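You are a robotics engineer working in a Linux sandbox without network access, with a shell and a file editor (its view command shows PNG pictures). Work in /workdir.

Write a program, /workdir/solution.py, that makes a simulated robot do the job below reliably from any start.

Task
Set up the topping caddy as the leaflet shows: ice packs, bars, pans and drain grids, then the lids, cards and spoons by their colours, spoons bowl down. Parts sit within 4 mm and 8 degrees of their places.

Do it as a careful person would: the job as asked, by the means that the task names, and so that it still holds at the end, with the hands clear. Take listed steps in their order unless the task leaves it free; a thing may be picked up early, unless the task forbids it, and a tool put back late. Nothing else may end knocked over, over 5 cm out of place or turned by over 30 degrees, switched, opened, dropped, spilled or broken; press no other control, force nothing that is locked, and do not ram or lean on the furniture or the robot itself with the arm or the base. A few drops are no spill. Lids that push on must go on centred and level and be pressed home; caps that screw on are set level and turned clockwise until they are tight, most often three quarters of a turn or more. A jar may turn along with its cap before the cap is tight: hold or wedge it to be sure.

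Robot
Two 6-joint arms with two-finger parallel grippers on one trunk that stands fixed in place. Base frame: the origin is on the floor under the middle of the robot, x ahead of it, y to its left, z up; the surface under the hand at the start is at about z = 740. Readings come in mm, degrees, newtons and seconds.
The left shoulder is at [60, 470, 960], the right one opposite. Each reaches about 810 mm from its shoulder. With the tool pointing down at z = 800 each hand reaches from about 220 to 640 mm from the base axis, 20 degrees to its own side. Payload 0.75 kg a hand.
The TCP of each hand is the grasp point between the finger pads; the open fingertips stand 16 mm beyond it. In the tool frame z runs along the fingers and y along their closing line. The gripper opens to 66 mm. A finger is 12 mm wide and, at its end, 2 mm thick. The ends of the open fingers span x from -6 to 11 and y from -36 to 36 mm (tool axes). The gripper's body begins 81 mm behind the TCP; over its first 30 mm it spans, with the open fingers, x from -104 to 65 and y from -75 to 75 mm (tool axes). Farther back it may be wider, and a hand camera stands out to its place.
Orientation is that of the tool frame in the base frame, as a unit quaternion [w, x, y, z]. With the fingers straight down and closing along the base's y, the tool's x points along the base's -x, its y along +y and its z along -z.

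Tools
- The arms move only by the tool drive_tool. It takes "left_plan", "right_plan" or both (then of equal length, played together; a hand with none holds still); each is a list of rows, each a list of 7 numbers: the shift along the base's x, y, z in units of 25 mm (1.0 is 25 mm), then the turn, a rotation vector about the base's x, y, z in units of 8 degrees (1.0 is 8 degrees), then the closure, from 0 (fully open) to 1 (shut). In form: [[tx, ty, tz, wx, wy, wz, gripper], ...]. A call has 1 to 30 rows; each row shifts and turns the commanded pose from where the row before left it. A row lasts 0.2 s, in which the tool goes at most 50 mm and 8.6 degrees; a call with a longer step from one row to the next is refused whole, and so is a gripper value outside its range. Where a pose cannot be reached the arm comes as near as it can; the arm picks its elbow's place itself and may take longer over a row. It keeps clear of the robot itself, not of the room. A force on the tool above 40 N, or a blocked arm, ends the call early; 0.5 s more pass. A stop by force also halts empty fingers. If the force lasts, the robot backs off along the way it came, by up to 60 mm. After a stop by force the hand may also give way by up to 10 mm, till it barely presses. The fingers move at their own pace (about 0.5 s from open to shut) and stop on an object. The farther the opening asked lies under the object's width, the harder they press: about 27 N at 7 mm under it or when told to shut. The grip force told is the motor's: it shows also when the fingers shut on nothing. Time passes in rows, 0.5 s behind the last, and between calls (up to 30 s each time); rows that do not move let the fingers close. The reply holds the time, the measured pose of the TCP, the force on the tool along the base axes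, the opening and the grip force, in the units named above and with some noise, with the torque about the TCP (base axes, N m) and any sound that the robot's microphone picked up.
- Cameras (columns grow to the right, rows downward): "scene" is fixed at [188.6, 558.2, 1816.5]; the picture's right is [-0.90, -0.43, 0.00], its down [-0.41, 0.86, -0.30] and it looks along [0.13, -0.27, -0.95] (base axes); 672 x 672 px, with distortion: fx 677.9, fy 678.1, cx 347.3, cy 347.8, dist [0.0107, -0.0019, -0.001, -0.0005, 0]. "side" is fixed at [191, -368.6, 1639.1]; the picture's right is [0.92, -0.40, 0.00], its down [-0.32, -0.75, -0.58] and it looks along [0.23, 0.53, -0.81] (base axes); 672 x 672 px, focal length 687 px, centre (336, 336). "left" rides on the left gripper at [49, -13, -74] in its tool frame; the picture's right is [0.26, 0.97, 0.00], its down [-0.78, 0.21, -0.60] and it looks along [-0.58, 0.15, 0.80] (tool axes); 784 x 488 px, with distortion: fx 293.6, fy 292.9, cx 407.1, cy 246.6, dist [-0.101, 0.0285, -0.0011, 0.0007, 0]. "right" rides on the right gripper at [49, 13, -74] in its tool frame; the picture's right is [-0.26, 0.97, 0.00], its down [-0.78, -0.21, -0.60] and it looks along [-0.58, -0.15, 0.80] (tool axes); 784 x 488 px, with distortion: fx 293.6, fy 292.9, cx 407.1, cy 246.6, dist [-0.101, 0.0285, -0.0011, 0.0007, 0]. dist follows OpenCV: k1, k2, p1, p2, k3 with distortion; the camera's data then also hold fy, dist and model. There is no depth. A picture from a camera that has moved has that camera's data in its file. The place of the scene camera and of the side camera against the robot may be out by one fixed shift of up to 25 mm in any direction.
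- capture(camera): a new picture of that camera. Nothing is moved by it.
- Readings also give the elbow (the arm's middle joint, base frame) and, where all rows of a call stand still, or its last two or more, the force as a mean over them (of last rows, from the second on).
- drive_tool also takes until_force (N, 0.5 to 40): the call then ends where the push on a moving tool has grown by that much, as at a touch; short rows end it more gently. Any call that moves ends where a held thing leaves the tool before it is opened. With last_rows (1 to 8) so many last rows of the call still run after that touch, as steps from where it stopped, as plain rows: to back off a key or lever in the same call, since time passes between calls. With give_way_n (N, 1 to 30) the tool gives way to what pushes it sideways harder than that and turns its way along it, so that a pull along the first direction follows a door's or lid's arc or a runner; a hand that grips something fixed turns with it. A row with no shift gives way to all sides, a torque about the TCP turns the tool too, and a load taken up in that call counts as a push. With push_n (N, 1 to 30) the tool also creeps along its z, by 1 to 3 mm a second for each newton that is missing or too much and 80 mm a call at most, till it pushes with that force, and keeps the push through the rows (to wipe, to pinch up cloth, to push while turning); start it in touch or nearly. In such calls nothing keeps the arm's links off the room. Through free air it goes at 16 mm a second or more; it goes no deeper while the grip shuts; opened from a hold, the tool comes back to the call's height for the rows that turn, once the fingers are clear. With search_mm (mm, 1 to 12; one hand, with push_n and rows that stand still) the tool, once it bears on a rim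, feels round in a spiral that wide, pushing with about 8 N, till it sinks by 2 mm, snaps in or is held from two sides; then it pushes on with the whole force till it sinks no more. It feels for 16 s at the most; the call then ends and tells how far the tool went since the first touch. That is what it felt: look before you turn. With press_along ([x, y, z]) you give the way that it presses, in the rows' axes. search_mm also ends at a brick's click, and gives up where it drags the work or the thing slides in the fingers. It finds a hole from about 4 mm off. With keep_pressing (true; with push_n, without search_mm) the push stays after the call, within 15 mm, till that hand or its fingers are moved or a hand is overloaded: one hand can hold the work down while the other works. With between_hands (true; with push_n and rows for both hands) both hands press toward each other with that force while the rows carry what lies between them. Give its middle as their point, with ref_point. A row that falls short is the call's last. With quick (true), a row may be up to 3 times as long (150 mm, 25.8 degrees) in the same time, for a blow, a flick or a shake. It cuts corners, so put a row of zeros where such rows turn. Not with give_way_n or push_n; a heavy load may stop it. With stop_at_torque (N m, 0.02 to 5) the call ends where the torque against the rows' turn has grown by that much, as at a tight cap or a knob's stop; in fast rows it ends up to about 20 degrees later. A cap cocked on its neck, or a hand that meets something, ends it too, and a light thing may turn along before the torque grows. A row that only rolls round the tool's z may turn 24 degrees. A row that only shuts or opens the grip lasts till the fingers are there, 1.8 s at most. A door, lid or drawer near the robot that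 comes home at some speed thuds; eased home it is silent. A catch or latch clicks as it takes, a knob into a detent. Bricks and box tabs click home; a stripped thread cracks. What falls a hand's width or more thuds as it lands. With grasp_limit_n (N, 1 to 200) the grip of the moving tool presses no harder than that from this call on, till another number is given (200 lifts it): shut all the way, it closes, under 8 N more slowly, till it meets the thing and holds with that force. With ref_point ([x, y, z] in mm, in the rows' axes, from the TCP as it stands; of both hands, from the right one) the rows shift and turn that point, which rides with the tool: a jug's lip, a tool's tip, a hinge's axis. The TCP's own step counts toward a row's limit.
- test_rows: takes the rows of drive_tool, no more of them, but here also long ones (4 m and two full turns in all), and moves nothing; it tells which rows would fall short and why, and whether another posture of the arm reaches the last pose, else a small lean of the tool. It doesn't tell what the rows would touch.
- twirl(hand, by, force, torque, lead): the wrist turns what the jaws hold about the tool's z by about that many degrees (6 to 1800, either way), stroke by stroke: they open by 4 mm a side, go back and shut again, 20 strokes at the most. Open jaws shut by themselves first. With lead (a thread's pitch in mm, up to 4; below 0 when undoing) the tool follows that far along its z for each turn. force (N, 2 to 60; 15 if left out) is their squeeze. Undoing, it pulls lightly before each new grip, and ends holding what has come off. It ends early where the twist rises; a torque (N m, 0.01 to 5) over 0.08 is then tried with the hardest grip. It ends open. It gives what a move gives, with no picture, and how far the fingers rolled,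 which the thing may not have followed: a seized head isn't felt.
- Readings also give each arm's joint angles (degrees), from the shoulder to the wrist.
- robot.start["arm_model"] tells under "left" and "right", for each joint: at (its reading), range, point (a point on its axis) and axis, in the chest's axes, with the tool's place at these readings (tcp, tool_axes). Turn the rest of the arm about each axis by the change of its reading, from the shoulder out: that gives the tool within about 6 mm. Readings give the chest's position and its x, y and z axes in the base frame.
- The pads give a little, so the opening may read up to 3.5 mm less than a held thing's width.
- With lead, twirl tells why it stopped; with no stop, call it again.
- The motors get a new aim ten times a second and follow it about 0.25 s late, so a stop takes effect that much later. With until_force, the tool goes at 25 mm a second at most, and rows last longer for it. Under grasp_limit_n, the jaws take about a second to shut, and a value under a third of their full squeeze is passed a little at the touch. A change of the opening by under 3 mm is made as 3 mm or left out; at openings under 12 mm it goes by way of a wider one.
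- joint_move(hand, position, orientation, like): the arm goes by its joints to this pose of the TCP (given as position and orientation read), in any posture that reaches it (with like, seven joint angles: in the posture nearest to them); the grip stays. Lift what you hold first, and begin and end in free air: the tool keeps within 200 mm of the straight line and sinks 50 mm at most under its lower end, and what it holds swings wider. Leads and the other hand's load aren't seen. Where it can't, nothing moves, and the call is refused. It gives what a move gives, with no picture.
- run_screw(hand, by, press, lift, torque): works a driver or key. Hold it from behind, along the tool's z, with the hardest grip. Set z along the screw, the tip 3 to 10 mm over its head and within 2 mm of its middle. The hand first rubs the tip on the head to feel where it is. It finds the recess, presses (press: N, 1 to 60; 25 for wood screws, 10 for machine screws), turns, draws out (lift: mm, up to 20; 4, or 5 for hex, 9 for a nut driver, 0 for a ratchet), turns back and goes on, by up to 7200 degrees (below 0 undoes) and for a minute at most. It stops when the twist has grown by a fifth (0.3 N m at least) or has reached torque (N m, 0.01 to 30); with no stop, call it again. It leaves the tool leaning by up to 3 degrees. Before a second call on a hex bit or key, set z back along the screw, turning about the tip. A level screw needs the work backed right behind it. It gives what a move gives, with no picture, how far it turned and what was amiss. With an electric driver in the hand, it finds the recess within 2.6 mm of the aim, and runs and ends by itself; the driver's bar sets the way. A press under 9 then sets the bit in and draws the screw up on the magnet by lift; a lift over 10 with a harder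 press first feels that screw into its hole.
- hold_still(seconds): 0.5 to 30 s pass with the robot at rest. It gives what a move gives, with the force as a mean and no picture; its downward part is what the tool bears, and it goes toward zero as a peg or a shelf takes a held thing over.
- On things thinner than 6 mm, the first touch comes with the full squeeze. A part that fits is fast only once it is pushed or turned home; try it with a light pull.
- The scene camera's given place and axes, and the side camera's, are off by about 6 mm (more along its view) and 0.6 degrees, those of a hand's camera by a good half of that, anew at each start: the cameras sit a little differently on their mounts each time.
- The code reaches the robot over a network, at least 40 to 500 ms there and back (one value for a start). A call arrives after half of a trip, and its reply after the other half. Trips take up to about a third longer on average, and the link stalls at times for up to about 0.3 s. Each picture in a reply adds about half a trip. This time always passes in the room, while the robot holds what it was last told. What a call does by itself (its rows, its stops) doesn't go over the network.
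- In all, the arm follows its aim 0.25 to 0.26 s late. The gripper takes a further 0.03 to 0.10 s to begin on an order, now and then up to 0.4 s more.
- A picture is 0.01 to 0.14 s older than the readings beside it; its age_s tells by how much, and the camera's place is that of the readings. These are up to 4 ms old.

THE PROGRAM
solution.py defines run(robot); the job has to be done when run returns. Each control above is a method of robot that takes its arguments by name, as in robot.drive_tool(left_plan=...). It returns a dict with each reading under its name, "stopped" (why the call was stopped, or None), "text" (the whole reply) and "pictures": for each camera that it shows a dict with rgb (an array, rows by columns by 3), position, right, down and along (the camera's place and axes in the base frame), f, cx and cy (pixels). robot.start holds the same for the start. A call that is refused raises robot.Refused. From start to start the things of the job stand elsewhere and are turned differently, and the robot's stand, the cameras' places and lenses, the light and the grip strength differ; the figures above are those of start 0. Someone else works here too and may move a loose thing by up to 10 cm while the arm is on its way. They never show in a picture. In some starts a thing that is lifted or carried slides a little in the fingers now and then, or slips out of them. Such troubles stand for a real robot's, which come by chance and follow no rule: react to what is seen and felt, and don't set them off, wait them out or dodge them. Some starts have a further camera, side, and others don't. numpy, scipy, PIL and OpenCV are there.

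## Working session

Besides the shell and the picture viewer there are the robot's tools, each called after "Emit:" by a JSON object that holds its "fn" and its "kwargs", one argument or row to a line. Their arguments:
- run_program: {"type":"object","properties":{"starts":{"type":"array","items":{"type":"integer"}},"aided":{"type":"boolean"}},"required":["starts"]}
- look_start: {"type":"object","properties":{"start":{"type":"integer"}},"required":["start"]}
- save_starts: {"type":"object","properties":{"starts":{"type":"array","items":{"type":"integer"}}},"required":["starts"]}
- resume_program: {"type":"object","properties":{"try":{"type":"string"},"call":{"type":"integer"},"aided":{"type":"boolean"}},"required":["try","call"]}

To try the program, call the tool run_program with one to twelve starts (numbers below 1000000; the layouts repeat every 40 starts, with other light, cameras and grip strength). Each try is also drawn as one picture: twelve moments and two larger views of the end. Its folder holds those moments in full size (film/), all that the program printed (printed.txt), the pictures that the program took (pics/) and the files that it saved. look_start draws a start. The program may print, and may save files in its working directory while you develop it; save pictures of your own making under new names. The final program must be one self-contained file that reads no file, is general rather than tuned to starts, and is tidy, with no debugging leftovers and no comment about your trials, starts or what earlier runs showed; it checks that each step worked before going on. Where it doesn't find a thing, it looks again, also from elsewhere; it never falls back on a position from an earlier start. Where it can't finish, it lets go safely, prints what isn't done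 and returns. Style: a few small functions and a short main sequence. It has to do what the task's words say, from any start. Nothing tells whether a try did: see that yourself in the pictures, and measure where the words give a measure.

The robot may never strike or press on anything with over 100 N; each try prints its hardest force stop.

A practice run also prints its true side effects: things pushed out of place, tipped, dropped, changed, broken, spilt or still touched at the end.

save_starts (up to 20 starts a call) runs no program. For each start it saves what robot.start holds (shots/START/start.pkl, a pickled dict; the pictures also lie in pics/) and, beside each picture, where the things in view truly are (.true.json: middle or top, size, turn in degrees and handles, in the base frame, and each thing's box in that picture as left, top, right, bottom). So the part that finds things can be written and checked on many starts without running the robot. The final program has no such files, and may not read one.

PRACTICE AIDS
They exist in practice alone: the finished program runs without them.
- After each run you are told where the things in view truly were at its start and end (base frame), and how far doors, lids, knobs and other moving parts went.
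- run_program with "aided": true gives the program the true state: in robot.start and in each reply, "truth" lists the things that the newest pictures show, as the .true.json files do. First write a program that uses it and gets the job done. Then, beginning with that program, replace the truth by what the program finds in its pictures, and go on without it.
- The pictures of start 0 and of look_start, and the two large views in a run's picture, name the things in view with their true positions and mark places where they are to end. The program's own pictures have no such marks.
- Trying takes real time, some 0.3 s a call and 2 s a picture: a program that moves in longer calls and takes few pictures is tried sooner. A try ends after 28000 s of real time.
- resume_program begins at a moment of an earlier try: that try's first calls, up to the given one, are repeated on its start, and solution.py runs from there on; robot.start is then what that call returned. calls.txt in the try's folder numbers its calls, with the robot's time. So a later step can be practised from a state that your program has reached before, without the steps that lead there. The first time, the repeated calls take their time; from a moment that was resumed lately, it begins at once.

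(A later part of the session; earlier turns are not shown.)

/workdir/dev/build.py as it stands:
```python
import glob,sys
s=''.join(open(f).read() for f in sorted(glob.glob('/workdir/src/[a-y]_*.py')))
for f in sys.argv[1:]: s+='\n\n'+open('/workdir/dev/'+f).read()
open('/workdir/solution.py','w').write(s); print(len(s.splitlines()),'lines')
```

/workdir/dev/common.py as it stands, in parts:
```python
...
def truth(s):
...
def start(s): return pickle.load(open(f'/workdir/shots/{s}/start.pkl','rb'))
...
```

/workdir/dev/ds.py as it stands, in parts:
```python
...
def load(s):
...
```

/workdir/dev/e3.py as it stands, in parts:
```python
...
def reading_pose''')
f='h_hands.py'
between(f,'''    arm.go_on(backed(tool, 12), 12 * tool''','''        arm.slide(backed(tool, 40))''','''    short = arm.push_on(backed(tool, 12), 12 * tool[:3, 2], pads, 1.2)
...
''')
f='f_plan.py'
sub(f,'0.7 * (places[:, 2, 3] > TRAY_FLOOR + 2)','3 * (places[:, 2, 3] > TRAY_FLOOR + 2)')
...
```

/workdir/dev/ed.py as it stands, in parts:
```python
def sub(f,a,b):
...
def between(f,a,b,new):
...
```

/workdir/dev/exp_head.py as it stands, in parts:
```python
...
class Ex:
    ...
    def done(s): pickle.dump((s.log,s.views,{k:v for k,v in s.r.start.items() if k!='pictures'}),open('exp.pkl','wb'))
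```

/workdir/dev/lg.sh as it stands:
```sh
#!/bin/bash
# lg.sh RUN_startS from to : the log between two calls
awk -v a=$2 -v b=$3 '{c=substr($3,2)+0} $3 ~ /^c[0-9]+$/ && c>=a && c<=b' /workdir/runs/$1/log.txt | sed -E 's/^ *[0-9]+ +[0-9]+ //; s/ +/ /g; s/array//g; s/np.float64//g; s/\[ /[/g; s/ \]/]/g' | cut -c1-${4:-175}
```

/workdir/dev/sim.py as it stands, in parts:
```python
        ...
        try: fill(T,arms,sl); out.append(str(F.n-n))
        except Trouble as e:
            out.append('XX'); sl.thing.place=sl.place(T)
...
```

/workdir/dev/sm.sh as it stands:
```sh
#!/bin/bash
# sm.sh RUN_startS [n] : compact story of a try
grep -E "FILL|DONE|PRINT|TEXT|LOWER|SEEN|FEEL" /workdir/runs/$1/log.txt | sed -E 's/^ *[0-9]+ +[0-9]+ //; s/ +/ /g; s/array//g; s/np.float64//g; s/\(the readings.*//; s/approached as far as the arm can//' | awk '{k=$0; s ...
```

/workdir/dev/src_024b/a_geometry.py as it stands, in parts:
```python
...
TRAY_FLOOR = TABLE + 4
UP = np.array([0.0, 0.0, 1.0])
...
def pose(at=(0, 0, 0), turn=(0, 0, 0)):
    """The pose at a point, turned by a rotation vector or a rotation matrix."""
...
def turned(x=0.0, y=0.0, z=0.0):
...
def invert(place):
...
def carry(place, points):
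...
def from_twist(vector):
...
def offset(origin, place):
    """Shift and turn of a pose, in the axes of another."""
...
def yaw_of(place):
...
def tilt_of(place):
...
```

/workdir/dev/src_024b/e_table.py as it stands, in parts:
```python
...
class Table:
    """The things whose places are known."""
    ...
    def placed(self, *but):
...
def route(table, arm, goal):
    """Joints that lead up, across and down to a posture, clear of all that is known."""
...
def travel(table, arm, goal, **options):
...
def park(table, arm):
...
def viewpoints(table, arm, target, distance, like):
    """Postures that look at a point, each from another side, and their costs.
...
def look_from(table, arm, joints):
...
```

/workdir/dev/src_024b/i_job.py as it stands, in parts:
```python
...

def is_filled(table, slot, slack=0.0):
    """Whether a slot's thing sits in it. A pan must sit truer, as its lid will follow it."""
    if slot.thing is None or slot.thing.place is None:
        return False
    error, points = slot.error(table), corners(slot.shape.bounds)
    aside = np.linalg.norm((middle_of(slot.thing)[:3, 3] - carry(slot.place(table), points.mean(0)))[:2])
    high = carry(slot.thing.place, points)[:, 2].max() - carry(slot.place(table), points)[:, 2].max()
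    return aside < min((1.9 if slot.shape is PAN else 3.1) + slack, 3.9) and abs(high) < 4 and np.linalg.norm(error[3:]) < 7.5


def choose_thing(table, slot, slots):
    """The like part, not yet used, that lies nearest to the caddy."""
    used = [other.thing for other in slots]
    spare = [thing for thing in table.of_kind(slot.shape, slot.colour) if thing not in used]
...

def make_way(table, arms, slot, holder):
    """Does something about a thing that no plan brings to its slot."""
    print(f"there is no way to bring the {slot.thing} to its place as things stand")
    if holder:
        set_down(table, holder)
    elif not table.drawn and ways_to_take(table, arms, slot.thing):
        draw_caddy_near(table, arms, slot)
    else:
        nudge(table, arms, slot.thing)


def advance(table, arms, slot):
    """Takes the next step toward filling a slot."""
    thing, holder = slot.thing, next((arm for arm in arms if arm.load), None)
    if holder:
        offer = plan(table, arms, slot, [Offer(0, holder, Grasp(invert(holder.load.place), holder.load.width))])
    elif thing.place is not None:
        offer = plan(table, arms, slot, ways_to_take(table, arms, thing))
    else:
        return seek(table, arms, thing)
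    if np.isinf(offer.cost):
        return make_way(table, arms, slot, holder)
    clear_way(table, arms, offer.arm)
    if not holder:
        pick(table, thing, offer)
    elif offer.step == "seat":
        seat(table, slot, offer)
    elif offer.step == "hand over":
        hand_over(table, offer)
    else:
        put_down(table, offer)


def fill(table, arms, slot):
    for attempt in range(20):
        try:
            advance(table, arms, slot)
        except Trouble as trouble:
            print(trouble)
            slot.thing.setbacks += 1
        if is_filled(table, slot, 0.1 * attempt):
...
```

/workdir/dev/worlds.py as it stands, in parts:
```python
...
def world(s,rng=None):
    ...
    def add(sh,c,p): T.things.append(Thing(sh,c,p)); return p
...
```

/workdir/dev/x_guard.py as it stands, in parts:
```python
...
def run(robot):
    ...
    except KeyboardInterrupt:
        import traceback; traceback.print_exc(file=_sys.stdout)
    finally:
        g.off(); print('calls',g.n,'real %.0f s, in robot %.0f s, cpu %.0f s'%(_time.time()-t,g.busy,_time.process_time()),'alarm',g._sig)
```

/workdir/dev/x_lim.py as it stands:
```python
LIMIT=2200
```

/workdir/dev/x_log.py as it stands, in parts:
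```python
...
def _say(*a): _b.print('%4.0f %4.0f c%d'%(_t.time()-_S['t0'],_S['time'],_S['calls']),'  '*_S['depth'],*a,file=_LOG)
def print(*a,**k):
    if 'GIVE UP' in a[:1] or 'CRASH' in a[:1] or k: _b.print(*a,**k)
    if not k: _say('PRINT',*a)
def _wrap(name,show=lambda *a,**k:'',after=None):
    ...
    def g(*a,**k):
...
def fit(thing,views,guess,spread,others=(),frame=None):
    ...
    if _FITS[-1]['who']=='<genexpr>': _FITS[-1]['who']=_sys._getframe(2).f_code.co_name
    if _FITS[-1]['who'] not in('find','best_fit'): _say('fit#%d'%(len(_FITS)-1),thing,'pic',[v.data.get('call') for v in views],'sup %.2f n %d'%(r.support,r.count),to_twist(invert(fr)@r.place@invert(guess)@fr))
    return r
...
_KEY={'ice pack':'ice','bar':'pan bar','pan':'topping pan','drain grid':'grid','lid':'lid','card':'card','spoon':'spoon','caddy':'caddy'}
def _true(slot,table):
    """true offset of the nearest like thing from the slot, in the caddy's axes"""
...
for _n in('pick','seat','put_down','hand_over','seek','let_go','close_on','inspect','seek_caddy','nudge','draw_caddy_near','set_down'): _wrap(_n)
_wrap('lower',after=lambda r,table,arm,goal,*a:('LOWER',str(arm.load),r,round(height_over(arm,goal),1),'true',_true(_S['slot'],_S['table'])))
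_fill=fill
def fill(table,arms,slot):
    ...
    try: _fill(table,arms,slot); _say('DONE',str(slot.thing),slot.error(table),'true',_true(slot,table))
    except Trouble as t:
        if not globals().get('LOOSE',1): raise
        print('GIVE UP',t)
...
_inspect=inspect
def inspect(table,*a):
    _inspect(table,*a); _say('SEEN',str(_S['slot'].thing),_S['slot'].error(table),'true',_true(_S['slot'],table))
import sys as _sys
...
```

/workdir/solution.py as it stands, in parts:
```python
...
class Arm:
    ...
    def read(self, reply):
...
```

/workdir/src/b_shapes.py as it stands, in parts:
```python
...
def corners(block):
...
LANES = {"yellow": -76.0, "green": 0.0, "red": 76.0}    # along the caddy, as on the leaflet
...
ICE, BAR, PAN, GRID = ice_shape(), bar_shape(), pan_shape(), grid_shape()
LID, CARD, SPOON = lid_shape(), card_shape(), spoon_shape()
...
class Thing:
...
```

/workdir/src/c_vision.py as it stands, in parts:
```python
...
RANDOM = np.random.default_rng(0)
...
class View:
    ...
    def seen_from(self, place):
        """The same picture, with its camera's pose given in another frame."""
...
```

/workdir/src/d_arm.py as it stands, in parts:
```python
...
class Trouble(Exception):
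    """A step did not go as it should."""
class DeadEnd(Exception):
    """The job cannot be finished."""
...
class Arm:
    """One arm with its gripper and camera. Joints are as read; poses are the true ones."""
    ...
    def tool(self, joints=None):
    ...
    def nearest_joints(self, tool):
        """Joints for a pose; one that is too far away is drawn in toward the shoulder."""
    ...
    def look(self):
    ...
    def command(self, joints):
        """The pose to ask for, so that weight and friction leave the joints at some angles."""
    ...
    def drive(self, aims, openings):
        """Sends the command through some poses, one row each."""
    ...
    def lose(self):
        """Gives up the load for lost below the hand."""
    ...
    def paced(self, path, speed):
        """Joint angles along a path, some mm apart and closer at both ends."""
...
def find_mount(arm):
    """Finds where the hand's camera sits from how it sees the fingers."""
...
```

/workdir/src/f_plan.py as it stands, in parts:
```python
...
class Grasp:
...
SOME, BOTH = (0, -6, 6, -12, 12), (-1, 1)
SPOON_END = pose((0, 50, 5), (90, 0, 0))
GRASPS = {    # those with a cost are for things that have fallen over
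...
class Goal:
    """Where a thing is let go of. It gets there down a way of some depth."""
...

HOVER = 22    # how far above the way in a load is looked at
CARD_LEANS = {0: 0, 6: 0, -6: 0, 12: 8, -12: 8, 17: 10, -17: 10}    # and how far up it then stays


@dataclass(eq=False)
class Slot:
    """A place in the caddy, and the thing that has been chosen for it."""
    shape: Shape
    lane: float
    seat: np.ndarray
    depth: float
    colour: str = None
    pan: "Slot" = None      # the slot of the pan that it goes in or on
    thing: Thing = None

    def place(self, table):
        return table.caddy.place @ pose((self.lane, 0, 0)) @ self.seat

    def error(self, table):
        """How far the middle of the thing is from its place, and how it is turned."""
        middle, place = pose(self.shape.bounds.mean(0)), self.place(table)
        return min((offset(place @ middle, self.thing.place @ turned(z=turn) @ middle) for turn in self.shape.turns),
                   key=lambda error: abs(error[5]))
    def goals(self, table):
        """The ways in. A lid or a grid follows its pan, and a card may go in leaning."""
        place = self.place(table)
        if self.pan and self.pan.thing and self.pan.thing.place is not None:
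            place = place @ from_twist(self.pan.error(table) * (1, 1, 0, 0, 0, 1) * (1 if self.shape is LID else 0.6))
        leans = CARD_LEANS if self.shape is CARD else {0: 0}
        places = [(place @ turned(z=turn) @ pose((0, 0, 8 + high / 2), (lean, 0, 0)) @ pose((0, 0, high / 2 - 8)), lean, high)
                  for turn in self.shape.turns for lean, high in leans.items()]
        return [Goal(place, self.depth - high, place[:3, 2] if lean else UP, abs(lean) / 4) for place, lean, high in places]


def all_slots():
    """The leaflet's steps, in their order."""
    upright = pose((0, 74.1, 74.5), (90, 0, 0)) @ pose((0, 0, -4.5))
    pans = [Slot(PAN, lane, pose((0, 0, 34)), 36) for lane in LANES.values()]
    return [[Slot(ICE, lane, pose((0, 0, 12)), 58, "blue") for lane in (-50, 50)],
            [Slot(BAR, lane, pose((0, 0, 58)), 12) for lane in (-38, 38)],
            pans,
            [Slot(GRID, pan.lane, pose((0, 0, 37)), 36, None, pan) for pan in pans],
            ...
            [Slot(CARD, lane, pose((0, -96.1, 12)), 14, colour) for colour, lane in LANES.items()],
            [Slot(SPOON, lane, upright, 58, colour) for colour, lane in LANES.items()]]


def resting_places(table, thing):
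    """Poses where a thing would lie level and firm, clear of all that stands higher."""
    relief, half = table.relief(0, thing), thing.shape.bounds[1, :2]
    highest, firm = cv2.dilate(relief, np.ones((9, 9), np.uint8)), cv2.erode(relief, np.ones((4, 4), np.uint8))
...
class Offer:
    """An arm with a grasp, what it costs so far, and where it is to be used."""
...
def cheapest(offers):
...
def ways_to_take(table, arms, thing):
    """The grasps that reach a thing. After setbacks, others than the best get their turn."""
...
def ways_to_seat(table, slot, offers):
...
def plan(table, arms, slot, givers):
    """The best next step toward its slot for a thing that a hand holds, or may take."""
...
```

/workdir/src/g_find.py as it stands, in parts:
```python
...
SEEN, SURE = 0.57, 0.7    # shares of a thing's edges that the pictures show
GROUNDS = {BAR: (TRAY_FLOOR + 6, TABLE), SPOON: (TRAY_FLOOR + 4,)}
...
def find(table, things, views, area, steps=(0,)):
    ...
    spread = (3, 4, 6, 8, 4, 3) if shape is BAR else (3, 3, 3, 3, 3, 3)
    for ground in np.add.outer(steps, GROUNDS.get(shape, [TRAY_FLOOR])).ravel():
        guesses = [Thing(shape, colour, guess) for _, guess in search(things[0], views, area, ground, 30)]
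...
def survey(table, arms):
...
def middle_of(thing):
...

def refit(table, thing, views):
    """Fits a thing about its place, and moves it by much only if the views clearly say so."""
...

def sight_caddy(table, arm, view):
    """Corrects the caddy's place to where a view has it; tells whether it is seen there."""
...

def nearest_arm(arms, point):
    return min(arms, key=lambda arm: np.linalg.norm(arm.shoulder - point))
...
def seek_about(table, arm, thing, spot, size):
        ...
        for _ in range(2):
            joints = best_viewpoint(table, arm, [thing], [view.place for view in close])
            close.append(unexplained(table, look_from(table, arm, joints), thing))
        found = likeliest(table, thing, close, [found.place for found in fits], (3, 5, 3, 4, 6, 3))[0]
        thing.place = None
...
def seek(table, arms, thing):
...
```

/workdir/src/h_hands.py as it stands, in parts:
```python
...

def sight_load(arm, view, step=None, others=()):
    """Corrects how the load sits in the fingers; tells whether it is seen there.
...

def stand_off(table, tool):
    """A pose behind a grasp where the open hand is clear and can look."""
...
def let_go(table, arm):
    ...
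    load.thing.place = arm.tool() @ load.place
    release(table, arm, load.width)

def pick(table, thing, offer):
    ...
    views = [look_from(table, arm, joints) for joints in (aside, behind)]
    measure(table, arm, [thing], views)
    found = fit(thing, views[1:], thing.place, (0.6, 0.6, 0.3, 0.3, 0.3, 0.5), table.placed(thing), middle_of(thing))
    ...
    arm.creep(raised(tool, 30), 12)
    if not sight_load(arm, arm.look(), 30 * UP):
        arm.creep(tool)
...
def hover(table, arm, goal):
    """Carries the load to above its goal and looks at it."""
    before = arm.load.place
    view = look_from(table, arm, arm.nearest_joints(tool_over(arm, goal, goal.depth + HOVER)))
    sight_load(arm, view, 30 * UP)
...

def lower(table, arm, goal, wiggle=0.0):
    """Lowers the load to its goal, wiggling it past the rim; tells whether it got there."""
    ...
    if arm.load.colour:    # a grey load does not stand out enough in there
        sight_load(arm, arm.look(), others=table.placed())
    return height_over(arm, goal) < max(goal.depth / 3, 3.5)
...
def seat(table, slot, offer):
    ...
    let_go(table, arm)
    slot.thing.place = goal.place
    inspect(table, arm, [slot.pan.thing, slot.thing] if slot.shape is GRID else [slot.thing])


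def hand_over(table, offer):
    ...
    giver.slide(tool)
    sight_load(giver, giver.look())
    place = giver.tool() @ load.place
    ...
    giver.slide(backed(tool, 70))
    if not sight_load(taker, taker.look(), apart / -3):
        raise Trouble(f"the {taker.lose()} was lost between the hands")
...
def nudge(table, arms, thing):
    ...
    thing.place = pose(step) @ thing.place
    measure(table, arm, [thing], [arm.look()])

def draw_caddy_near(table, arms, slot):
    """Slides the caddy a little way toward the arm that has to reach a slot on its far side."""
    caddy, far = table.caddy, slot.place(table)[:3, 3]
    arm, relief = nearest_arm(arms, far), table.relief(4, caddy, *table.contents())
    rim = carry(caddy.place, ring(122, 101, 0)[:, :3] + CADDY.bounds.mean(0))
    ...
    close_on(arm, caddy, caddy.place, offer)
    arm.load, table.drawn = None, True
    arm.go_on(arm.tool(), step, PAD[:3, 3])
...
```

```bash
cd /workdir/dev; python ov.py 024_start19 945 946 951 952 | cut -c1-120
```

```text
945 green spoon sup 0.94 [  2.77   0.04  66.69 -68.82 -68.68  69.42] [([446.0, 88.0, 813.0], 103.0, 11), ([345.0, -118.0
946 green spoon sup 0.00 [  2.77   0.04  66.69 -68.82 -68.68  69.42] [([443.0, 103.0, 812.0], 100.0, 14), ([444.0, 171.0
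951 green spoon sup 0.51 [ -2.02  -1.65  65.5  -74.97 -76.2   63.1 ] [([443.0, 103.0, 812.0], 100.0, 14), ([444.0, 171.0
952 green spoon sup 0.51 [ -2.36  -1.59  66.44 -74.81 -76.19  63.37] [([443.0, 103.0, 812.0], 100.0, 14), ([444.0, 171.0
```

View /workdir/v/a.png

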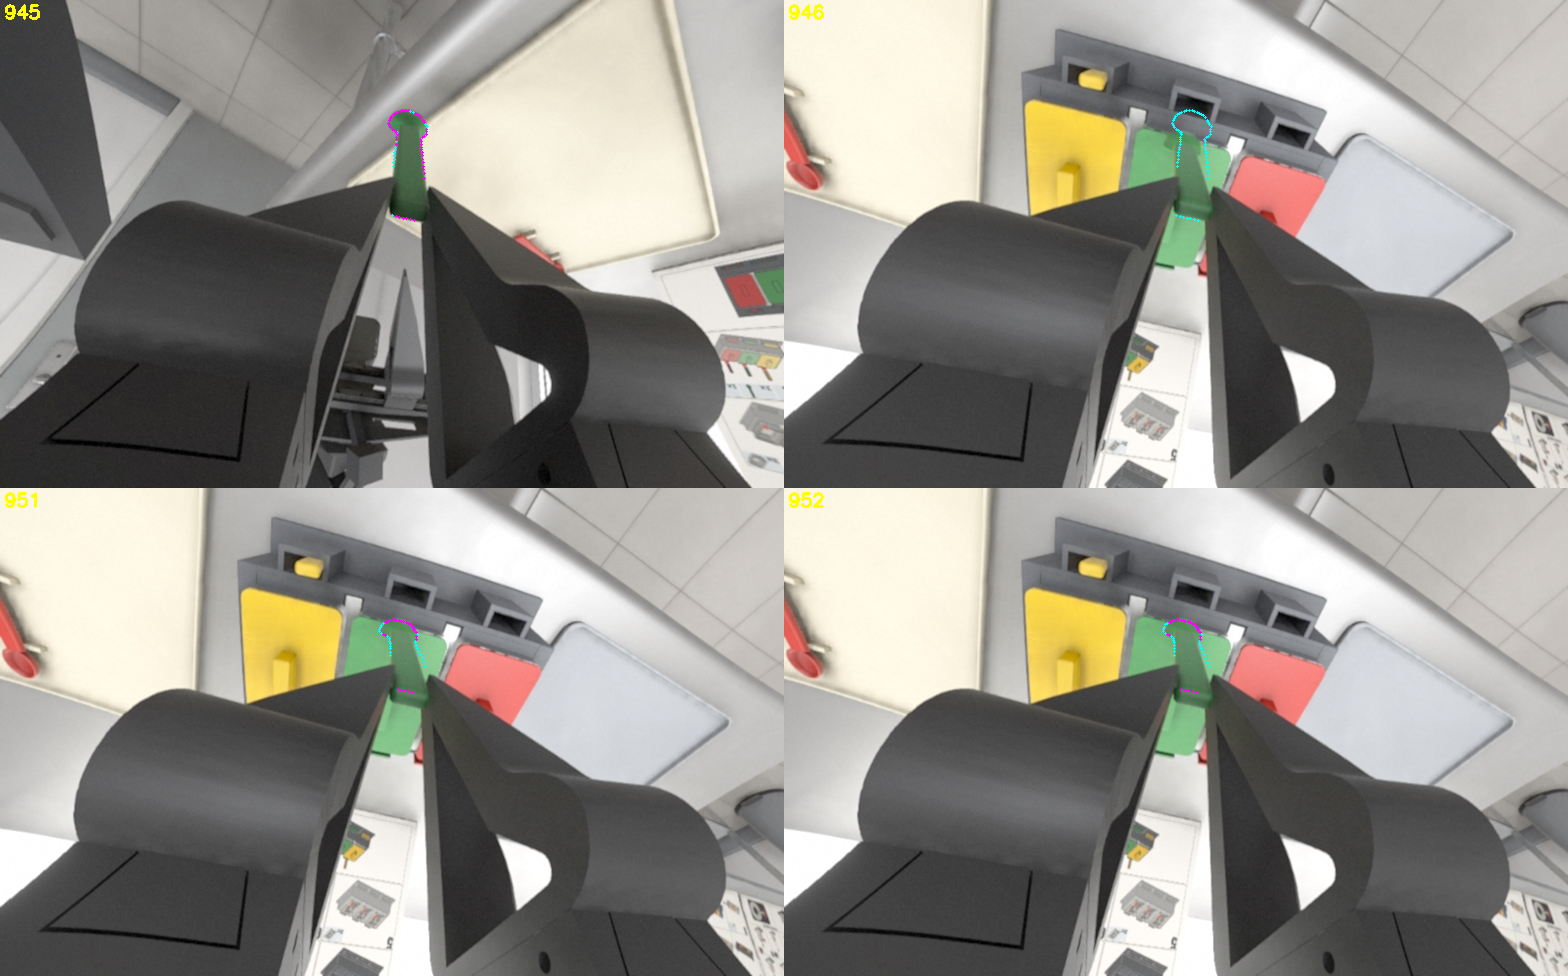

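```bash
cd /workdir/dev; for r in ../runs/02[1-4]*; do b=$(basename $r); ./sm.sh $b 400 2>/dev/null | grep -E "DONE.*(card|spoon)" | grep -v "red" | sed "s/^/$b /" | cut -c1-150; done | head -50; cat > q8.py <<'EOF'
from worlds import *
cv2.setNumThreads(1)
for st in range(int(sys.argv[1]),int(sys.argv[2])):
    T,arms=world(st,np.random.default_rng(st)); slots=[s for step in all_slots() for s in step]; out=[]
    for sl in slots:
        sl.thing=choose_thing(T,sl,slots)
        if sl.shape is CARD:
            o=cheapest(ways_to_seat(T,sl,ways_to_take(T,arms,sl.thing)))
            out.append('%.1f/%.0f'%(o.cost,tilt_of(o.goal.place) if o.goal else -1))
        sl.thing.place=sl.place(T)
    print(st,T.caddy.place[:2,3].round(),round(yaw_of(T.caddy.place)),*out,flush=True)
EOF
(timeout 500 python q8.py 0 20 > /tmp/a.txt &); timeout 500 python q8.py 20 40 > /tmp/b.txt; sleep 5; paste /tmp/a.txt /tmp/b.txt
```

```text
022_start0 c600 DONE yellow card [-0.8 -0.2 1.2 -0.8 0.1 0.6] true (([-1.5, 0.6, 0. ]), 'yaw', 0.0, 'tilt', 0)
022_start11 c391 DONE yellow card [-0.1 1.6 0.5 3.8 -0.4 -0.4] true (([-0.4, 0.6, 0. ]), 'yaw', -1.0, 'tilt', 0)
022_start5 c464 DONE yellow card [-0.9 0. 0.8 -1.3 -0.2 0.1] true (([-0.1, -0.6, 0. ]), 'yaw', 1.0, 'tilt', 0)
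023_start0 c459 DONE yellow card [ 0.1 0.1 0.8 -0.4 0.1 0.2] true (([-0.6, 1. , 0. ]), 'yaw', 0.0, 'tilt', 0)
023_start11 c441 DONE yellow card [ 0.2 0.1 0.6 -1.5 -0. -0. ] true (([0.6, 0.1, 0. ]), 'yaw', 0.0, 'tilt', 0)
023_start12 c672 DONE yellow card [-0.9 -0.1 2.3 0.3 0. 0.1] true (([-1.2, 0.2, 0. ]), 'yaw', 0.0, 'tilt', 0)
023_start2 c455 DONE yellow card [-0.1 0.1 0.8 -0.1 -0. 0.7] true (([ 1.3, -0.8, 0. ]), 'yaw', 1.0, 'tilt', 0)
023_start5 c471 DONE yellow card [ 0.3 -0. 0.6 -0.8 -0. 0.5] true (([ 1.9, -0.8, 0. ]), 'yaw', 1.0, 'tilt', 0)
024_start19 c897 DONE green card [-0.4 0. 0.4 -1. -0.3 0.3] true (([-0.5, -0.2, 0. ]), 'yaw', 0.0, 'tilt', 0)
024_start19 c1343 DONE green spoon [ 0. -0. -0. 0. 0. 0.] true (([-1. , 5.4, -0.5]), 'yaw', 0.0, 'tilt', 7)
024_start8 c713 DONE yellow card [-0.8 0. 1. -1. -0.1 0.2] true (([-1.2, -0.3, 0. ]), 'yaw', 1.0, 'tilt', 0)
024_start8 c759 DONE green card [-0.3 0.1 0.8 -1.3 -0.2 -0.2] true (([-1.1, 0.1, 0. ]), 'yaw', 0.0, 'tilt', 0)
0 [419. 254.] -22 0.6/0 0.8/0 0.7/0	20 [522. 116.] 89 inf/-1 inf/-1 2.5/0
1 [461. 159.] 180 0.5/0 0.9/0 0.7/0	21 [480.  88.] -175 1.0/0 1.0/0 0.8/0
2 [467.  71.] -164 1.4/0 1.1/0 1.0/0	22 [434. 158.] -90 0.7/0 0.9/0 0.8/0
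3 [473. 209.] 11 0.7/0 1.2/0 1.1/0	23 [475. 188.] -92 0.7/0 0.9/0 0.8/0
4 [515. 188.] 5 3.9/0 4.2/0 6.9/0	24 [425. 214.] -75 0.6/0 0.8/0 0.8/0
5 [514. 226.] -85 0.8/0 1.3/0 0.9/0	25 [561. 160.] -77 3.9/0 4.1/0 3.9/0
6 [461. 130.] 83 3.9/0 1.4/0 1.0/0	26 [473. 205.] -97 0.7/0 0.9/0 0.8/0
7 [532. 111.] -91 0.9/0 0.9/0 0.8/0	27 [463. 100.] 11 1.1/0 2.2/0 inf/-1
8 [522. 102.] -88 4.8/0 4.0/0 3.9/0	28 [510.  59.] -89 1.4/0 0.9/0 1.0/0
9 [477. 109.] 15 1.1/0 3.1/0 inf/-1	29 [482. 211.] -90 0.8/0 1.3/0 0.9/0
10 [485. 118.] -93 1.1/0 1.0/0 0.9/0	30 [459. 229.] -90 0.7/0 0.9/0 0.8/0
11 [472. 161.] -101 0.7/0 0.9/0 0.8/0	31 [558. 194.] -175 3.7/0 4.6/0 3.8/0
12 [505. 108.] -78 1.1/0 0.9/0 0.9/0	32 [480. 181.] -87 0.6/0 0.9/0 0.8/0
13 [524. 117.] -81 1.1/0 0.9/0 0.8/0	33 [492. 105.] -102 1.2/0 1.0/0 0.9/0
14 [525.  95.] -97 1.1/0 1.0/0 0.8/0	34 [470. 158.] -97 0.9/0 1.0/0 0.9/0
15 [466. 224.] -21 0.7/0 1.2/0 0.8/0	35 [523. 214.] -87 3.8/0 4.8/0 3.8/0
16 [514. 116.] -101 1.1/0 1.0/0 0.9/0	36 [515. 221.] -91 0.8/0 1.3/0 0.9/0
17 [506.  72.] -84 1.4/0 0.9/0 1.0/0	37 [492.  69.] -176 1.4/0 1.0/0 1.0/0
18 [477.  87.] -90 0.8/0 0.9/0 0.8/0	38 [458. 147.] -161 0.7/0 1.1/0 0.9/0
19 [544. 167.] 99 inf/-1 6.8/0 4.3/0	39 [454. 155.] -85 0.6/0 0.8/0 0.8/0
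```

```bash
cd /workdir/dev; ./lg.sh 024_start19 1338 1345 210 | grep -v fit#; grep -h "held up\|did not get through" ../runs/02[2-4]*/log.txt | cut -c1-120 | head
```

```text
c1338 -> ('LOWER', 'green spoon', np.True_, (2.7), 'true', (([0.9, -1. , -0.5]), 'yaw', 0.0, 'tilt', 1))
c1338 let_go 
c1339 L grip 23 gap 23.0 force 0.0 moved [-1.9 -0.7 4.4 0.1 0. -0.1]
c1340 L creep [439.7 172.7 895.9] d 24 miss [0.8 -1.1 0.5] [-0.2 -0.4 0.1] q [-38 31 77 0 74 132] gap 23.0 F [1 -1 -3]
c1341 L follow [441.8 173. 930.9] d 34 miss [0.5 -1.5 1.7] [-0.3 -0.5 0.2] q [-38 29 73 1 80 131] gap 65.8 F [2 -1 -1]
c1341 inspect 
c1343 L follow [411.5 116. 878.7] d 84 miss [9.9 5.7 18.5] [-1. -3.8 2.3] q [-60 51 53 43 101 94] gap 63.4 F [-1 3 20]
c1343 PRINT the left arm is held up
c1343 DONE green spoon [0. -0. -0. 0. 0. 0.] true (([-1. , 5.4, -0.5]), 'yaw', 0.0, 'tilt', 7)
c1343 FILL red spoon 76.0
c1343 plan 
c1343 -> ('PLAN', 'hand over', 'right', (8.1), ([408.4, -26.7, 837.6, 74.8, 15.1, 46.5]), 'hold', ([-0. , -2.7, 17.6, 113.4, 113.4, -25.1]))
c1344 L follow [335.7 518.6 980.] d 414 miss [-2. -0.9 -5.5] [-0. -0.1 -0.7] q [8 -13 120 3 71 -1] gap 65.8 F [3 1 0]
c1344 pick 
c1345 R follow [628. -248.8 805.2] d 433 miss [-3.2 0.3 -1.5] [-0.2 0.3 0.2] q [7 59 59 60 65 -87] gap 66.0 F [-6 -1 2]
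 178  328 c137  PRINT the left arm is held up
 260  484 c193  PRINT the left arm is held up
1034 2206 c998  PRINT the left arm did not get through: out of reach
 620 1245 c527  PRINT the left arm is held up
 698 1379 c578  PRINT the left arm is held up
 700 1382 c579  PRINT the left arm is held up
    raise Trouble(f"the {self.side} arm is held up")
<run_path>.Trouble: the left arm is held up
 703 1388 c581  PRINT CRASH <run_path>.Trouble: the left arm is held up
 271  574 c215  PRINT the left arm did not get through: out of reach
```

```bash
cd /workdir/dev; cat > e4.py <<'EOF'
from ed import *
f='f_plan.py'
sub(f,'SPOON_END = pose((0, 50, 5)','SPOON_END = pose((0, 46, 5)')
between(f,'HOVER = 22','''    def place(self, table)''','''HOVER = 22    # how far above the way in a load is looked at
CARD_LEANS = {(0, 0): 0, (6, 0): 0, (12, 0): 8, (17, 0): 10, (0, 4): 2, (6, 4): 2}    # and how far up it then stays


def spoon_seat(foot, lean):
    """A spoon in its sheath, with its foot some way out from the middle and leaning outward."""
    return pose((0, 74.1 + foot, 12), (-lean, 0, 0)) @ pose((0, 0, 62.5), (90, 0, 0)) @ pose((0, 0, -4.5))


@dataclass(eq=False)
class Slot:
    """A place in the caddy, and the thing that has been chosen for it."""
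    shape: Shape
    lane: float
    seat: np.ndarray
    depth: float
    colour: str = None
    pan: "Slot" = None      # the slot of the pan that it goes in or on
    thing: Thing = None
    checked: bool = False   # whether it has been looked at since it was filled

''')
between(f,'''        """The ways in.''','''    pans = [''','''        """The ways in. A lid or a grid follows its pan, and a card may go in leaning."""
        place = self.place(table)
        if self.pan and self.pan.thing.place is not None:
            place = place @ from_twist(self.pan.error(table) * (1, 1, 0, 0, 0, 1) * (1 if self.shape is LID else 0.6))
        if self.shape is SPOON:
            return [Goal(place @ invert(self.seat) @ spoon_seat(1.2, 3), self.depth)]
        if self.shape is not CARD:
            return [Goal(place @ turned(z=turn), self.depth) for turn in self.shape.turns]
        leans = {(a * x, b * y): high for (x, y), high in CARD_LEANS.items() for a in BOTH for b in BOTH}
        places = [(place @ turned(z=turn) @ pose((0, 0, 8 + high / 2), (x, y, 0)) @ pose((0, 0, high / 2 - 8)), x, y, high)
                  for turn in self.shape.turns for (x, y), high in leans.items()]
        return [Goal(place, self.depth - high, place[:3, 2] if x else UP, abs(x) / 4 + abs(y)) for place, x, y, high in places]


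def all_slots():
    """The leaflet's steps, in their order."""
''')
sub(f,'Slot(SPOON, lane, upright, 58','Slot(SPOON, lane, spoon_seat(-2.2, 6.5), 58')
f='h_hands.py'
between(f,'def sight_load','def stand_off','''def sight_load(table, arm, view, step=None, others=()):
    """Corrects how the load sits in the fingers; tells whether it is seen there.

    In doubt the hand takes a step, if it may, and so sees the load against another background.
    """
    found, has_slid = fit_load(arm, [view], others)
    if step is not None and (found.support < SURE or has_slid and not arm.load.colour):
        other = look_from(table, arm, arm.nearest_joints(pose(step) @ arm.tool()))
        found, has_slid = fit_load(arm, [other] if arm.load.colour else [view, other], others)
    is_seen = found.support > (0.6 if arm.load.colour else 0.5)
    if is_seen:
        arm.load.place, arm.load.taken = found.place, found.place if has_slid else arm.load.taken
    return is_seen


''')
sub(f,'if not sight_load(arm, arm.look(), 30 * UP):','if not sight_load(table, arm, arm.look(), 30 * UP):')
between(f,'''    before = arm.load.place
    view = look_from''','''def lower''','''    before, above = arm.load.place, arm.nearest_joints(tool_over(arm, goal, goal.depth + HOVER))
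    view, along = look_from(table, arm, above), table.caddy.place[:3, 0]
    aside = 75 * along * np.sign(along @ (arm.shoulder - arm.tool()[:3, 3]))    # off the lid of its own colour
    sight_load(table, arm, view, 30 * UP + aside * bool(arm.load.colour))
    if abs(offset(before, arm.load.place)).max() > 8:
        raise Trouble(f"the {arm.load} has slid in the fingers")
    if np.linalg.norm(offset(arm.tool(), arm.tool(above))[:3]) > 45:
        travel(table, arm, above)
    return view


''')
sub(f,'sight_load(arm, arm.look(), others=table.placed())','sight_load(table, arm, arm.look(), others=table.placed())')
sub(f,'sight_load(giver, giver.look())','sight_load(table, giver, giver.look())')
sub(f,'sight_load(taker, taker.look(), apart / -3)','sight_load(table, taker, taker.look(), apart / -3)')
sub(f,'''    release(table, arm, load.width)''','''    release(table, arm, 30 if load.shape is SPOON else load.width)    # a spoon would follow a finger''')
sub(f,'''    slot.thing.place = goal.place
    inspect(table, arm, [slot.pan.thing, slot.thing] if slot.shape is GRID else [slot.thing])
''','''    slot.thing.place, slot.checked = slot.place(table) if slot.shape is SPOON else goal.place, False
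''')
sub(f,'''    caddy, far = table.caddy, slot.place(table)[:3, 3]
''','''    caddy, far, table.drawn = table.caddy, slot.place(table)[:3, 3], True
''')
sub(f,'arm.load, table.drawn = None, True','arm.load = None')
f='i_job.py'
between(f,'def is_filled','def choose_thing','''def is_filled(table, slot, slack=0.0):
    """Whether a slot's thing sits in it. A pan must sit truer, as its lid will follow it."""
    if slot.thing is None or slot.thing.place is None:
        return False
    error, points = slot.error(table), corners(slot.shape.bounds)
    aside = np.linalg.norm((middle_of(slot.thing)[:3, 3] - carry(slot.place(table), points.mean(0)))[:2])
    high = carry(slot.thing.place, points)[:, 2].max() - carry(slot.place(table), points)[:, 2].max()
    if slot.shape is SPOON:    # it always rests on the rim, but it may also have sunk to one side
        return aside < 4 + slack and high < 5 and abs(error[5]) < 4.5 + slack and abs(error[4]) < 45
    return aside < min((1.9 if slot.shape is PAN else 3.1) + slack, 3.9) and abs(high) < 4 and np.linalg.norm(error[3:]) < 7.5


''')
between(f,'def make_way',None,'''def make_way(table, arms, slot, holder):
    """Does something about a thing that no plan brings to its slot."""
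    if holder:
        set_down(table, holder)
    elif not table.drawn and ways_to_take(table, arms, slot.thing):
        draw_caddy_near(table, arms, slot)
    else:
        nudge(table, arms, slot.thing)


def advance(table, arms, slot):
    """Takes the next step toward filling a slot."""
    thing, holder = slot.thing, next((arm for arm in arms if arm.load), None)
    if holder:
        offer = plan(table, arms, slot, [Offer(0, holder, Grasp(invert(holder.load.place), holder.load.width))])
    elif thing.place is not None:
        offer = plan(table, arms, slot, ways_to_take(table, arms, thing))
    else:
        return seek(table, arms, thing)
    is_stretch = slot.shape is CARD and offer.step == "seat" and offer.cost > 6 and not holder and not table.drawn
    if np.isinf(offer.cost) or is_stretch:
        return make_way(table, arms, slot, holder)
    clear_way(table, arms, offer.arm)
    if not holder:
        pick(table, thing, offer)
    elif offer.step == "seat":
        seat(table, slot, offer)
    elif offer.step == "hand over":
        hand_over(table, offer)
    else:
        put_down(table, offer)


def check(table, arms, slot):
    """Measures how a slot's thing sits, with the hand that is nearest to it."""
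    arm = min(arms, key=lambda arm: np.linalg.norm((arm.tool() - slot.place(table))[:3, 3]))
    clear_way(table, arms, arm)
    inspect(table, arm, [slot.thing])
    slot.checked = True


def fill(table, arms, slot):
    """Works at a slot until its thing has been seen to sit in it."""
    for _ in range(30):
        is_in = is_filled(table, slot, 0.3 * slot.thing.setbacks)
        if is_in and slot.checked:
            return
        try:
            (check if is_in else advance)(table, arms, slot)
        except Trouble as trouble:
            print(trouble)
            slot.thing.setbacks += 1
    raise DeadEnd(f"the {slot.thing} does not get into its place")


def set_up(table, arms, slots):
    for arm in arms:
        park(table, arm)
        find_mount(arm)
    survey(table, arms)
    for slot in slots:
        slot.thing = choose_thing(table, slot, slots)
        fill(table, arms, slot)
    for slot in slots:    # what is still in the open may have been knocked since
        slot.checked = slot.shape not in (LID, CARD, SPOON)
        fill(table, arms, slot)


def finish(table, arms, slots):
    """Leaves the hands empty and clear, and says what is not done."""
    for arm, step in itertools.product(arms, (set_down, park)):
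        try:
            if arm.load or step is park:
                step(table, arm)
        except Trouble as trouble:
            print(trouble)
    undone = [Thing(slot.shape, slot.colour) for slot in slots if not (slot.checked and is_filled(table, slot, 2))]
    print("not in place: " + ", ".join(map(str, undone)) if undone else "the caddy is set up")


def run(robot):
    table, arms, slots = Table(), [Arm(robot, "left"), Arm(robot, "right")], all_slots()
    try:
        set_up(table, arms, slots)
    except (Trouble, DeadEnd) as trouble:
        print(trouble)
    finish(table, arms, slots)
''')
f='f_plan.py'
between(f,'''    return [[Slot(ICE''','''

def resting''','''    return [*(Slot(ICE, lane, pose((0, 0, 12)), 58, "blue") for lane in (-50, 50)),
            *(Slot(BAR, lane, pose((0, 0, 58)), 12) for lane in (-38, 38)),
            *pans,
            *(Slot(GRID, pan.lane, pose((0, 0, 37)), 36, None, pan) for pan in pans),
            *(Slot(LID, pan.lane, pose((0, 0, 76)), 8, colour, pan) for colour, pan in zip(LANES, pans)),
            *(Slot(CARD, lane, pose((0, -96.1, 12)), 14, colour) for colour, lane in LANES.items()),
            *(Slot(SPOON, lane, spoon_seat(-2.2, 6.5), 58, colour) for colour, lane in LANES.items())]
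''')
sub(f,'''"""The leaflet's steps, in their order."""''','''"""The places that the leaflet shows, in the order of its steps."""''')
EOF
python e4.py; grep -n "inspect\|things" ../src/g_find.py | sed -n 1,60p
```

```text
3:# ---------------------------------------------------------------- finding things
74:def find(table, things, views, area, steps=(0,)):
75:    """Searches an area for like things, and places as many of them as it is sure of."""
76:    shape, colour, found = things[0].shape, things[0].colour, []
79:        guesses = [Thing(shape, colour, guess) for _, guess in search(things[0], views, area, ground, 30)]
80:        guesses = [thing for thing in guesses if is_free(table, thing)][:len(things) + (6 if shape is BAR else 3)]
82:    waiting = list(things)
94:            things = [Thing(shape, colour) for _ in range(count // len(colours))]
95:            table.things += things
96:            find(table, things, views, area)
97:            added += things
105:        table.things.append(tray)
113:            table.things.append(Thing(HOLDER, place=levelled(thing.place, TRAY_FLOOR)))
118:        table.things.append(Thing(RAILS, place=place))
166:def best_viewpoint(table, arm, things, other_eyes, distance=170):
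167:    """The posture whose view of some things adds most to the views from other camera poses."""
168:    target, blank = np.mean([middle_of(thing)[:3, 3] for thing in things], 0), arm.view(arm.lens)
174:        return np.log(sum(doubt(table, thing, views) for thing in things)) + 0.15 * cost + repeats
188:def measure(table, arm, things, views, distance=170):
189:    """Places things by some views, with more views while in doubt. What is not seen is lost."""
191:        fits = [refit(table, thing, views) for thing in things]
195:        views = [*views, look_from(table, arm, best_viewpoint(table, arm, things, eyes, distance))]
196:    for thing, found in zip(things, fits):
198:    for thing in things:
224:def inspect(table, arm, things, distance=170):
225:    """Measures how things sit in the caddy: from where the camera is, and from another side."""
228:        view = view or look_from(table, arm, best_viewpoint(table, arm, things, [views[0].place], distance))
232:    measure(table, arm, things, views, distance)
251:    """The same picture, less the edges of other things that could be taken for a lost one."""
```

```bash
cd /workdir/dev; cat > e5.py <<'EOF'
from ed import *
f='g_find.py'
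sub(f,'def find(table, things, views, area, steps=(0,)):','def find(table, things, views, area):')
sub(f,'for ground in np.add.outer(steps, GROUNDS.get(shape, [TRAY_FLOOR])).ravel():','for ground in GROUNDS.get(shape, [TRAY_FLOOR]):')
between(f,'def best_viewpoint','def refit','''def best_viewpoint(table, arm, thing, other_eyes):
    """The posture whose view of a thing adds most to the views from other camera poses."""
    blank, like = arm.view(arm.lens), other_eyes[-1] @ invert(arm.mount) if other_eyes else arm.tool()

    def price(joints, cost):
        views = [blank.seen_from(eye) for eye in (*other_eyes, arm.tool(joints) @ arm.mount)]
        repeats = sum(np.linalg.norm((eye - views[-1].place)[:3, 3]) < 40 for eye in other_eyes)
        return np.log(doubt(table, thing, views)) + 0.15 * cost + repeats

    options = list(zip(*viewpoints(table, arm, middle_of(thing)[:3, 3], 170, like)))[:40]
    return min(options, key=lambda option: price(*option))[0]


def look_again(table, arm, thing, views):
    return look_from(table, arm, best_viewpoint(table, arm, thing, [view.place for view in views]))


''')
between(f,'def measure','def sight_caddy','''def measure(table, arm, thing, views):
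    """Places a thing by some views, with more views while in doubt. What is not seen is lost."""
    found = refit(table, thing, views)
    for _ in range(2):
        if found.support < SURE:
            views = [*views, look_again(table, arm, thing, views)]
            found = refit(table, thing, views)
    thing.near, thing.place = middle_of(thing)[:3, 3], found.place if found.support > SEEN else None
    if thing.place is None:
        raise Trouble(f"the {thing} is not where it was")


''')
between(f,'def inspect','def nearest_arm','''def inspect(table, arm, thing):
    """Measures how a thing sits in the caddy: from where the camera is, and from another side."""
    views = []
    for _ in range(2):
        view, before = look_again(table, arm, thing, views) if views else arm.look(), table.caddy.place
        sight_caddy(table, arm, view)
        views = [old.seen_from(table.caddy.place @ invert(before) @ old.place) for old in views] + [view]
    measure(table, arm, thing, views)
    return views


''')
sub(f,'''            joints = best_viewpoint(table, arm, [thing], [view.place for view in close])
            close.append(unexplained(table, look_from(table, arm, joints), thing))
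''','''            close.append(unexplained(table, look_again(table, arm, thing, close), thing))
''')
f='h_hands.py'
sub(f,'best_viewpoint(table, arm, [thing], [','best_viewpoint(table, arm, thing, [')
sub(f,'measure(table, arm, [thing], views)','measure(table, arm, thing, views)')
sub(f,'measure(table, arm, [thing], [arm.look()])','measure(table, arm, thing, [arm.look()])')
f='i_job.py'
sub(f,'''    inspect(table, arm, [slot.thing])
    slot.checked = True
''','''    views, slot.checked = inspect(table, arm, slot.thing), True
    if slot.shape is GRID:    # it may have shifted its pan
        found = refit(table, slot.pan.thing, views)
        slot.pan.thing.place = found.place if found.support > SEEN else slot.pan.thing.place
''')
sub(f,'''    for slot in slots:    # what is still in the open may have been knocked since
        slot.checked = slot.shape not in (LID, CARD, SPOON)
        fill(table, arms, slot)
''','''    for slot in slots:
        if slot.shape in (LID, CARD, SPOON):    # these are in the open, and may have been knocked since
            slot.checked = False
            fill(table, arms, slot)
''')
sub('f_plan.py','if self.pan and self.pan.thing.place is not None:','if self.pan:')
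f='/workdir/dev/x_log.py'
sub(f,"    except Trouble as t:\n        if not globals()","    except DeadEnd as t:\n        if not globals()")
sub(f,"    _inspect(table,*a); _say('SEEN',str(_S['slot'].thing),_S['slot'].error(table),'true',_true(_S['slot'],table))","    r=_inspect(table,*a); _say('SEEN',str(_S['slot'].thing),_S['slot'].error(table),'true',_true(_S['slot'],table)); return r")
sub(f,"    if _FITS[-1]['who'] not in('find','best_fit')","    if _FITS[-1]['who'] not in('find','best_fit','likeliest')")
sub(f,"_wrap('lower'","""_wrap('likeliest',after=lambda r,t,th,*a:('LIKELY',str(th),[('%.2f/%d gap %.0f'%(f.support,f.count,gap_below(t,th,f.place)),carry(f.place,th.shape.bounds.mean(0)).round(),f.place[2,:3].round(1)) for f in r[:2]]))
_wrap('seek_about',after=lambda r,t,a,th,*x:('SOUGHT',str(th),None if r is None else (carry(r,th.shape.bounds.mean(0)).round(),r[2,:3].round(2)),'true',sorted([(t['centre'],t['yaw'],t['tilt']) for t in _S.get('truth') or [] if _KEY[th.shape.name] in t['name']],key=lambda t:np.linalg.norm(np.array(t[0])-(x[0] if r is None else r[:3,3])))[:1]))
_wrap('lower'""")
sub(f,"'GIVE UP' in a[:1] or 'CRASH' in a[:1] or k","str(a[0])[:7] in('GIVE UP','CRASH','not in ','the cad') or k")
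sub('/workdir/dev/x_guard.py',"import traceback; traceback.print_exc(file=_sys.stdout)","import traceback; print('CRASH','watchdog',[f.name for f in traceback.extract_tb(_sys.exc_info()[2])][3:9])")
sub('/workdir/dev/x_guard.py',"'alarm',g._sig)","'rss',__import__('resource').getrusage(0).ru_maxrss//1024,flush=True)")
sub('/workdir/dev/sm.sh','SEEN|FEEL','SEEN|SOUGHT|DROP')
sub('/workdir/dev/sim.py','slots=[s for step in all_slots() for s in step]','slots=all_slots()')
sub('/workdir/dev/sim.py','except Trouble as e','except (Trouble,DeadEnd) as e')
sub('/workdir/dev/q8.py','slots=[s for step in all_slots() for s in step]','slots=all_slots()')
EOF
python e5.py; cat > x_spoon.py <<'EOF'
def set_up(table,arms,slots):
    """experiment: only spoons, seated several times in different ways"""
    for arm in arms: park(table,arm); find_mount(arm)
    survey(table,arms)
    ways=[(1.2,3),(3,-0.5),(0,0),(2.2,-5)]; k=int(RANDOM.integers(4)+table.caddy.place[0,3])
    for slot in slots[-3:-1]:
        slot.thing=choose_thing(table,slot,slots)
        for n in range(4):
            w=ways[(k+n)%4]; _say('DROP way',w); _S['slot']=slot
            slot.goals=lambda table,slot=slot,w=w:[Goal(slot.place(table)@invert(slot.seat)@spoon_seat(*w),slot.depth)]
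            slot.checked=True
            for _ in range(10):
                try: advance(table,arms,slot)
                except Trouble as t: print(t); slot.thing.setbacks+=1
                if not slot.checked: break
            try: check(table,arms,slot)
            except Trouble as t: print(t)
EOF
cat > x_drop.py <<'EOF'
import os as _os
_RNG=np.random.default_rng(_os.getpid()); _DROPPED=set(); _hover=hover
def hover(table,arm,goal):
    """experiment: lets some loads fall on the way"""
    th=arm.load.thing
    if th not in _DROPPED:
        _DROPPED.add(th)
        if _RNG.random()<globals().get('DROPS',{}).get(th.shape.name,0.4):
            rows=arm.paced(route(table,arm,arm.nearest_joints(tool_over(arm,goal,goal.depth+HOVER))),35); k=max(2,int(len(rows)*_RNG.uniform(.25,1)))
            load,arm.load=arm.load,None
            arm.drive([arm.command(q) for q in rows[:k]],[arm.opening]*(k-2)+[min(load.width+25,66)]*2); arm.load=load
            _say('DROP',str(th),carry(arm.tool()@load.place,th.shape.bounds.mean(0)))
            raise Trouble(f'the {arm.lose()} was let fall')
    return _hover(table,arm,goal)
EOF
(timeout 500 python sim.py 1 19 -xx_log.py -xx_strict.py > /tmp/a.txt 2>&1 &); timeout 500 python sim.py 4 27 2>&1 | tail -8; sleep 20; tail -8 /tmp/a.txt
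```

```text
4 40 41 37 44 20 20 20 20 39 39 18 18 18 19 20 30 35 35 35 calls 550 64s {'touch blue ice pack pick/look_from -5': 2, 'touch bar nudge -5': 2} {}
27 40 41 20 37 20 20 20 21 39 40 18 18 18 19 20 30 35 35 35 calls 528 65s {} {}
1 40 41 37 37 20 20 21 20 20 39 18 18 19 19 19 19 35 36 37 calls 517 61s {} {}
19 40 41 37 37 21 22 22 21 39 39 18 18 18 30 20 21 35 35 35 calls 551 66s {} {}
```

```bash
cd /workdir/dev; python - <<'EOF'
from common import truth
print([[t['centre'][:2] for t in truth(s) if 'caddy' in t['name']][0] for s in (0,5,19,1,2,6,7,8,11)])
EOF
cat > x_mix.py <<'EOF'
_plain,_run0=set_up,run
EOF
cat > x_mix2.py <<'EOF'
_spoon=set_up
def run(robot):
    global set_up,DROPS
    c=[t['centre'][:2] for t in robot.start['truth'] if 'caddy' in t['name']][0]
    if any(abs(c[0]-x)+abs(c[1]-y)<3 for x,y in SPOONS): set_up=_spoon; DROPS={'spoon':0}
    else: set_up=_plain; DROPS={'card':0.6}
    _run0(robot)
EOF
```

```text
[[416.0, 248.0], [507.0, 225.0], [551.0, 168.0], [461.0, 166.0], [465.0, 78.0], [468.0, 129.0], [525.0, 111.0], [515.0, 102.0], [465.0, 162.0]]
```

```bash
cd /workdir/dev; echo "LIMIT=2500; SPOONS=[(416,248),(507,225),(551,168)]" > x_lim.py; cd ..; python dev/build.py x_log.py x_drop.py x_mix.py x_spoon.py x_mix2.py x_guard.py x_lim.py; python -m pyflakes solution.py 2>/dev/null | head; python -c "import ast;ast.parse(open('solution.py').read())"
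```

```text
2275 lines
```

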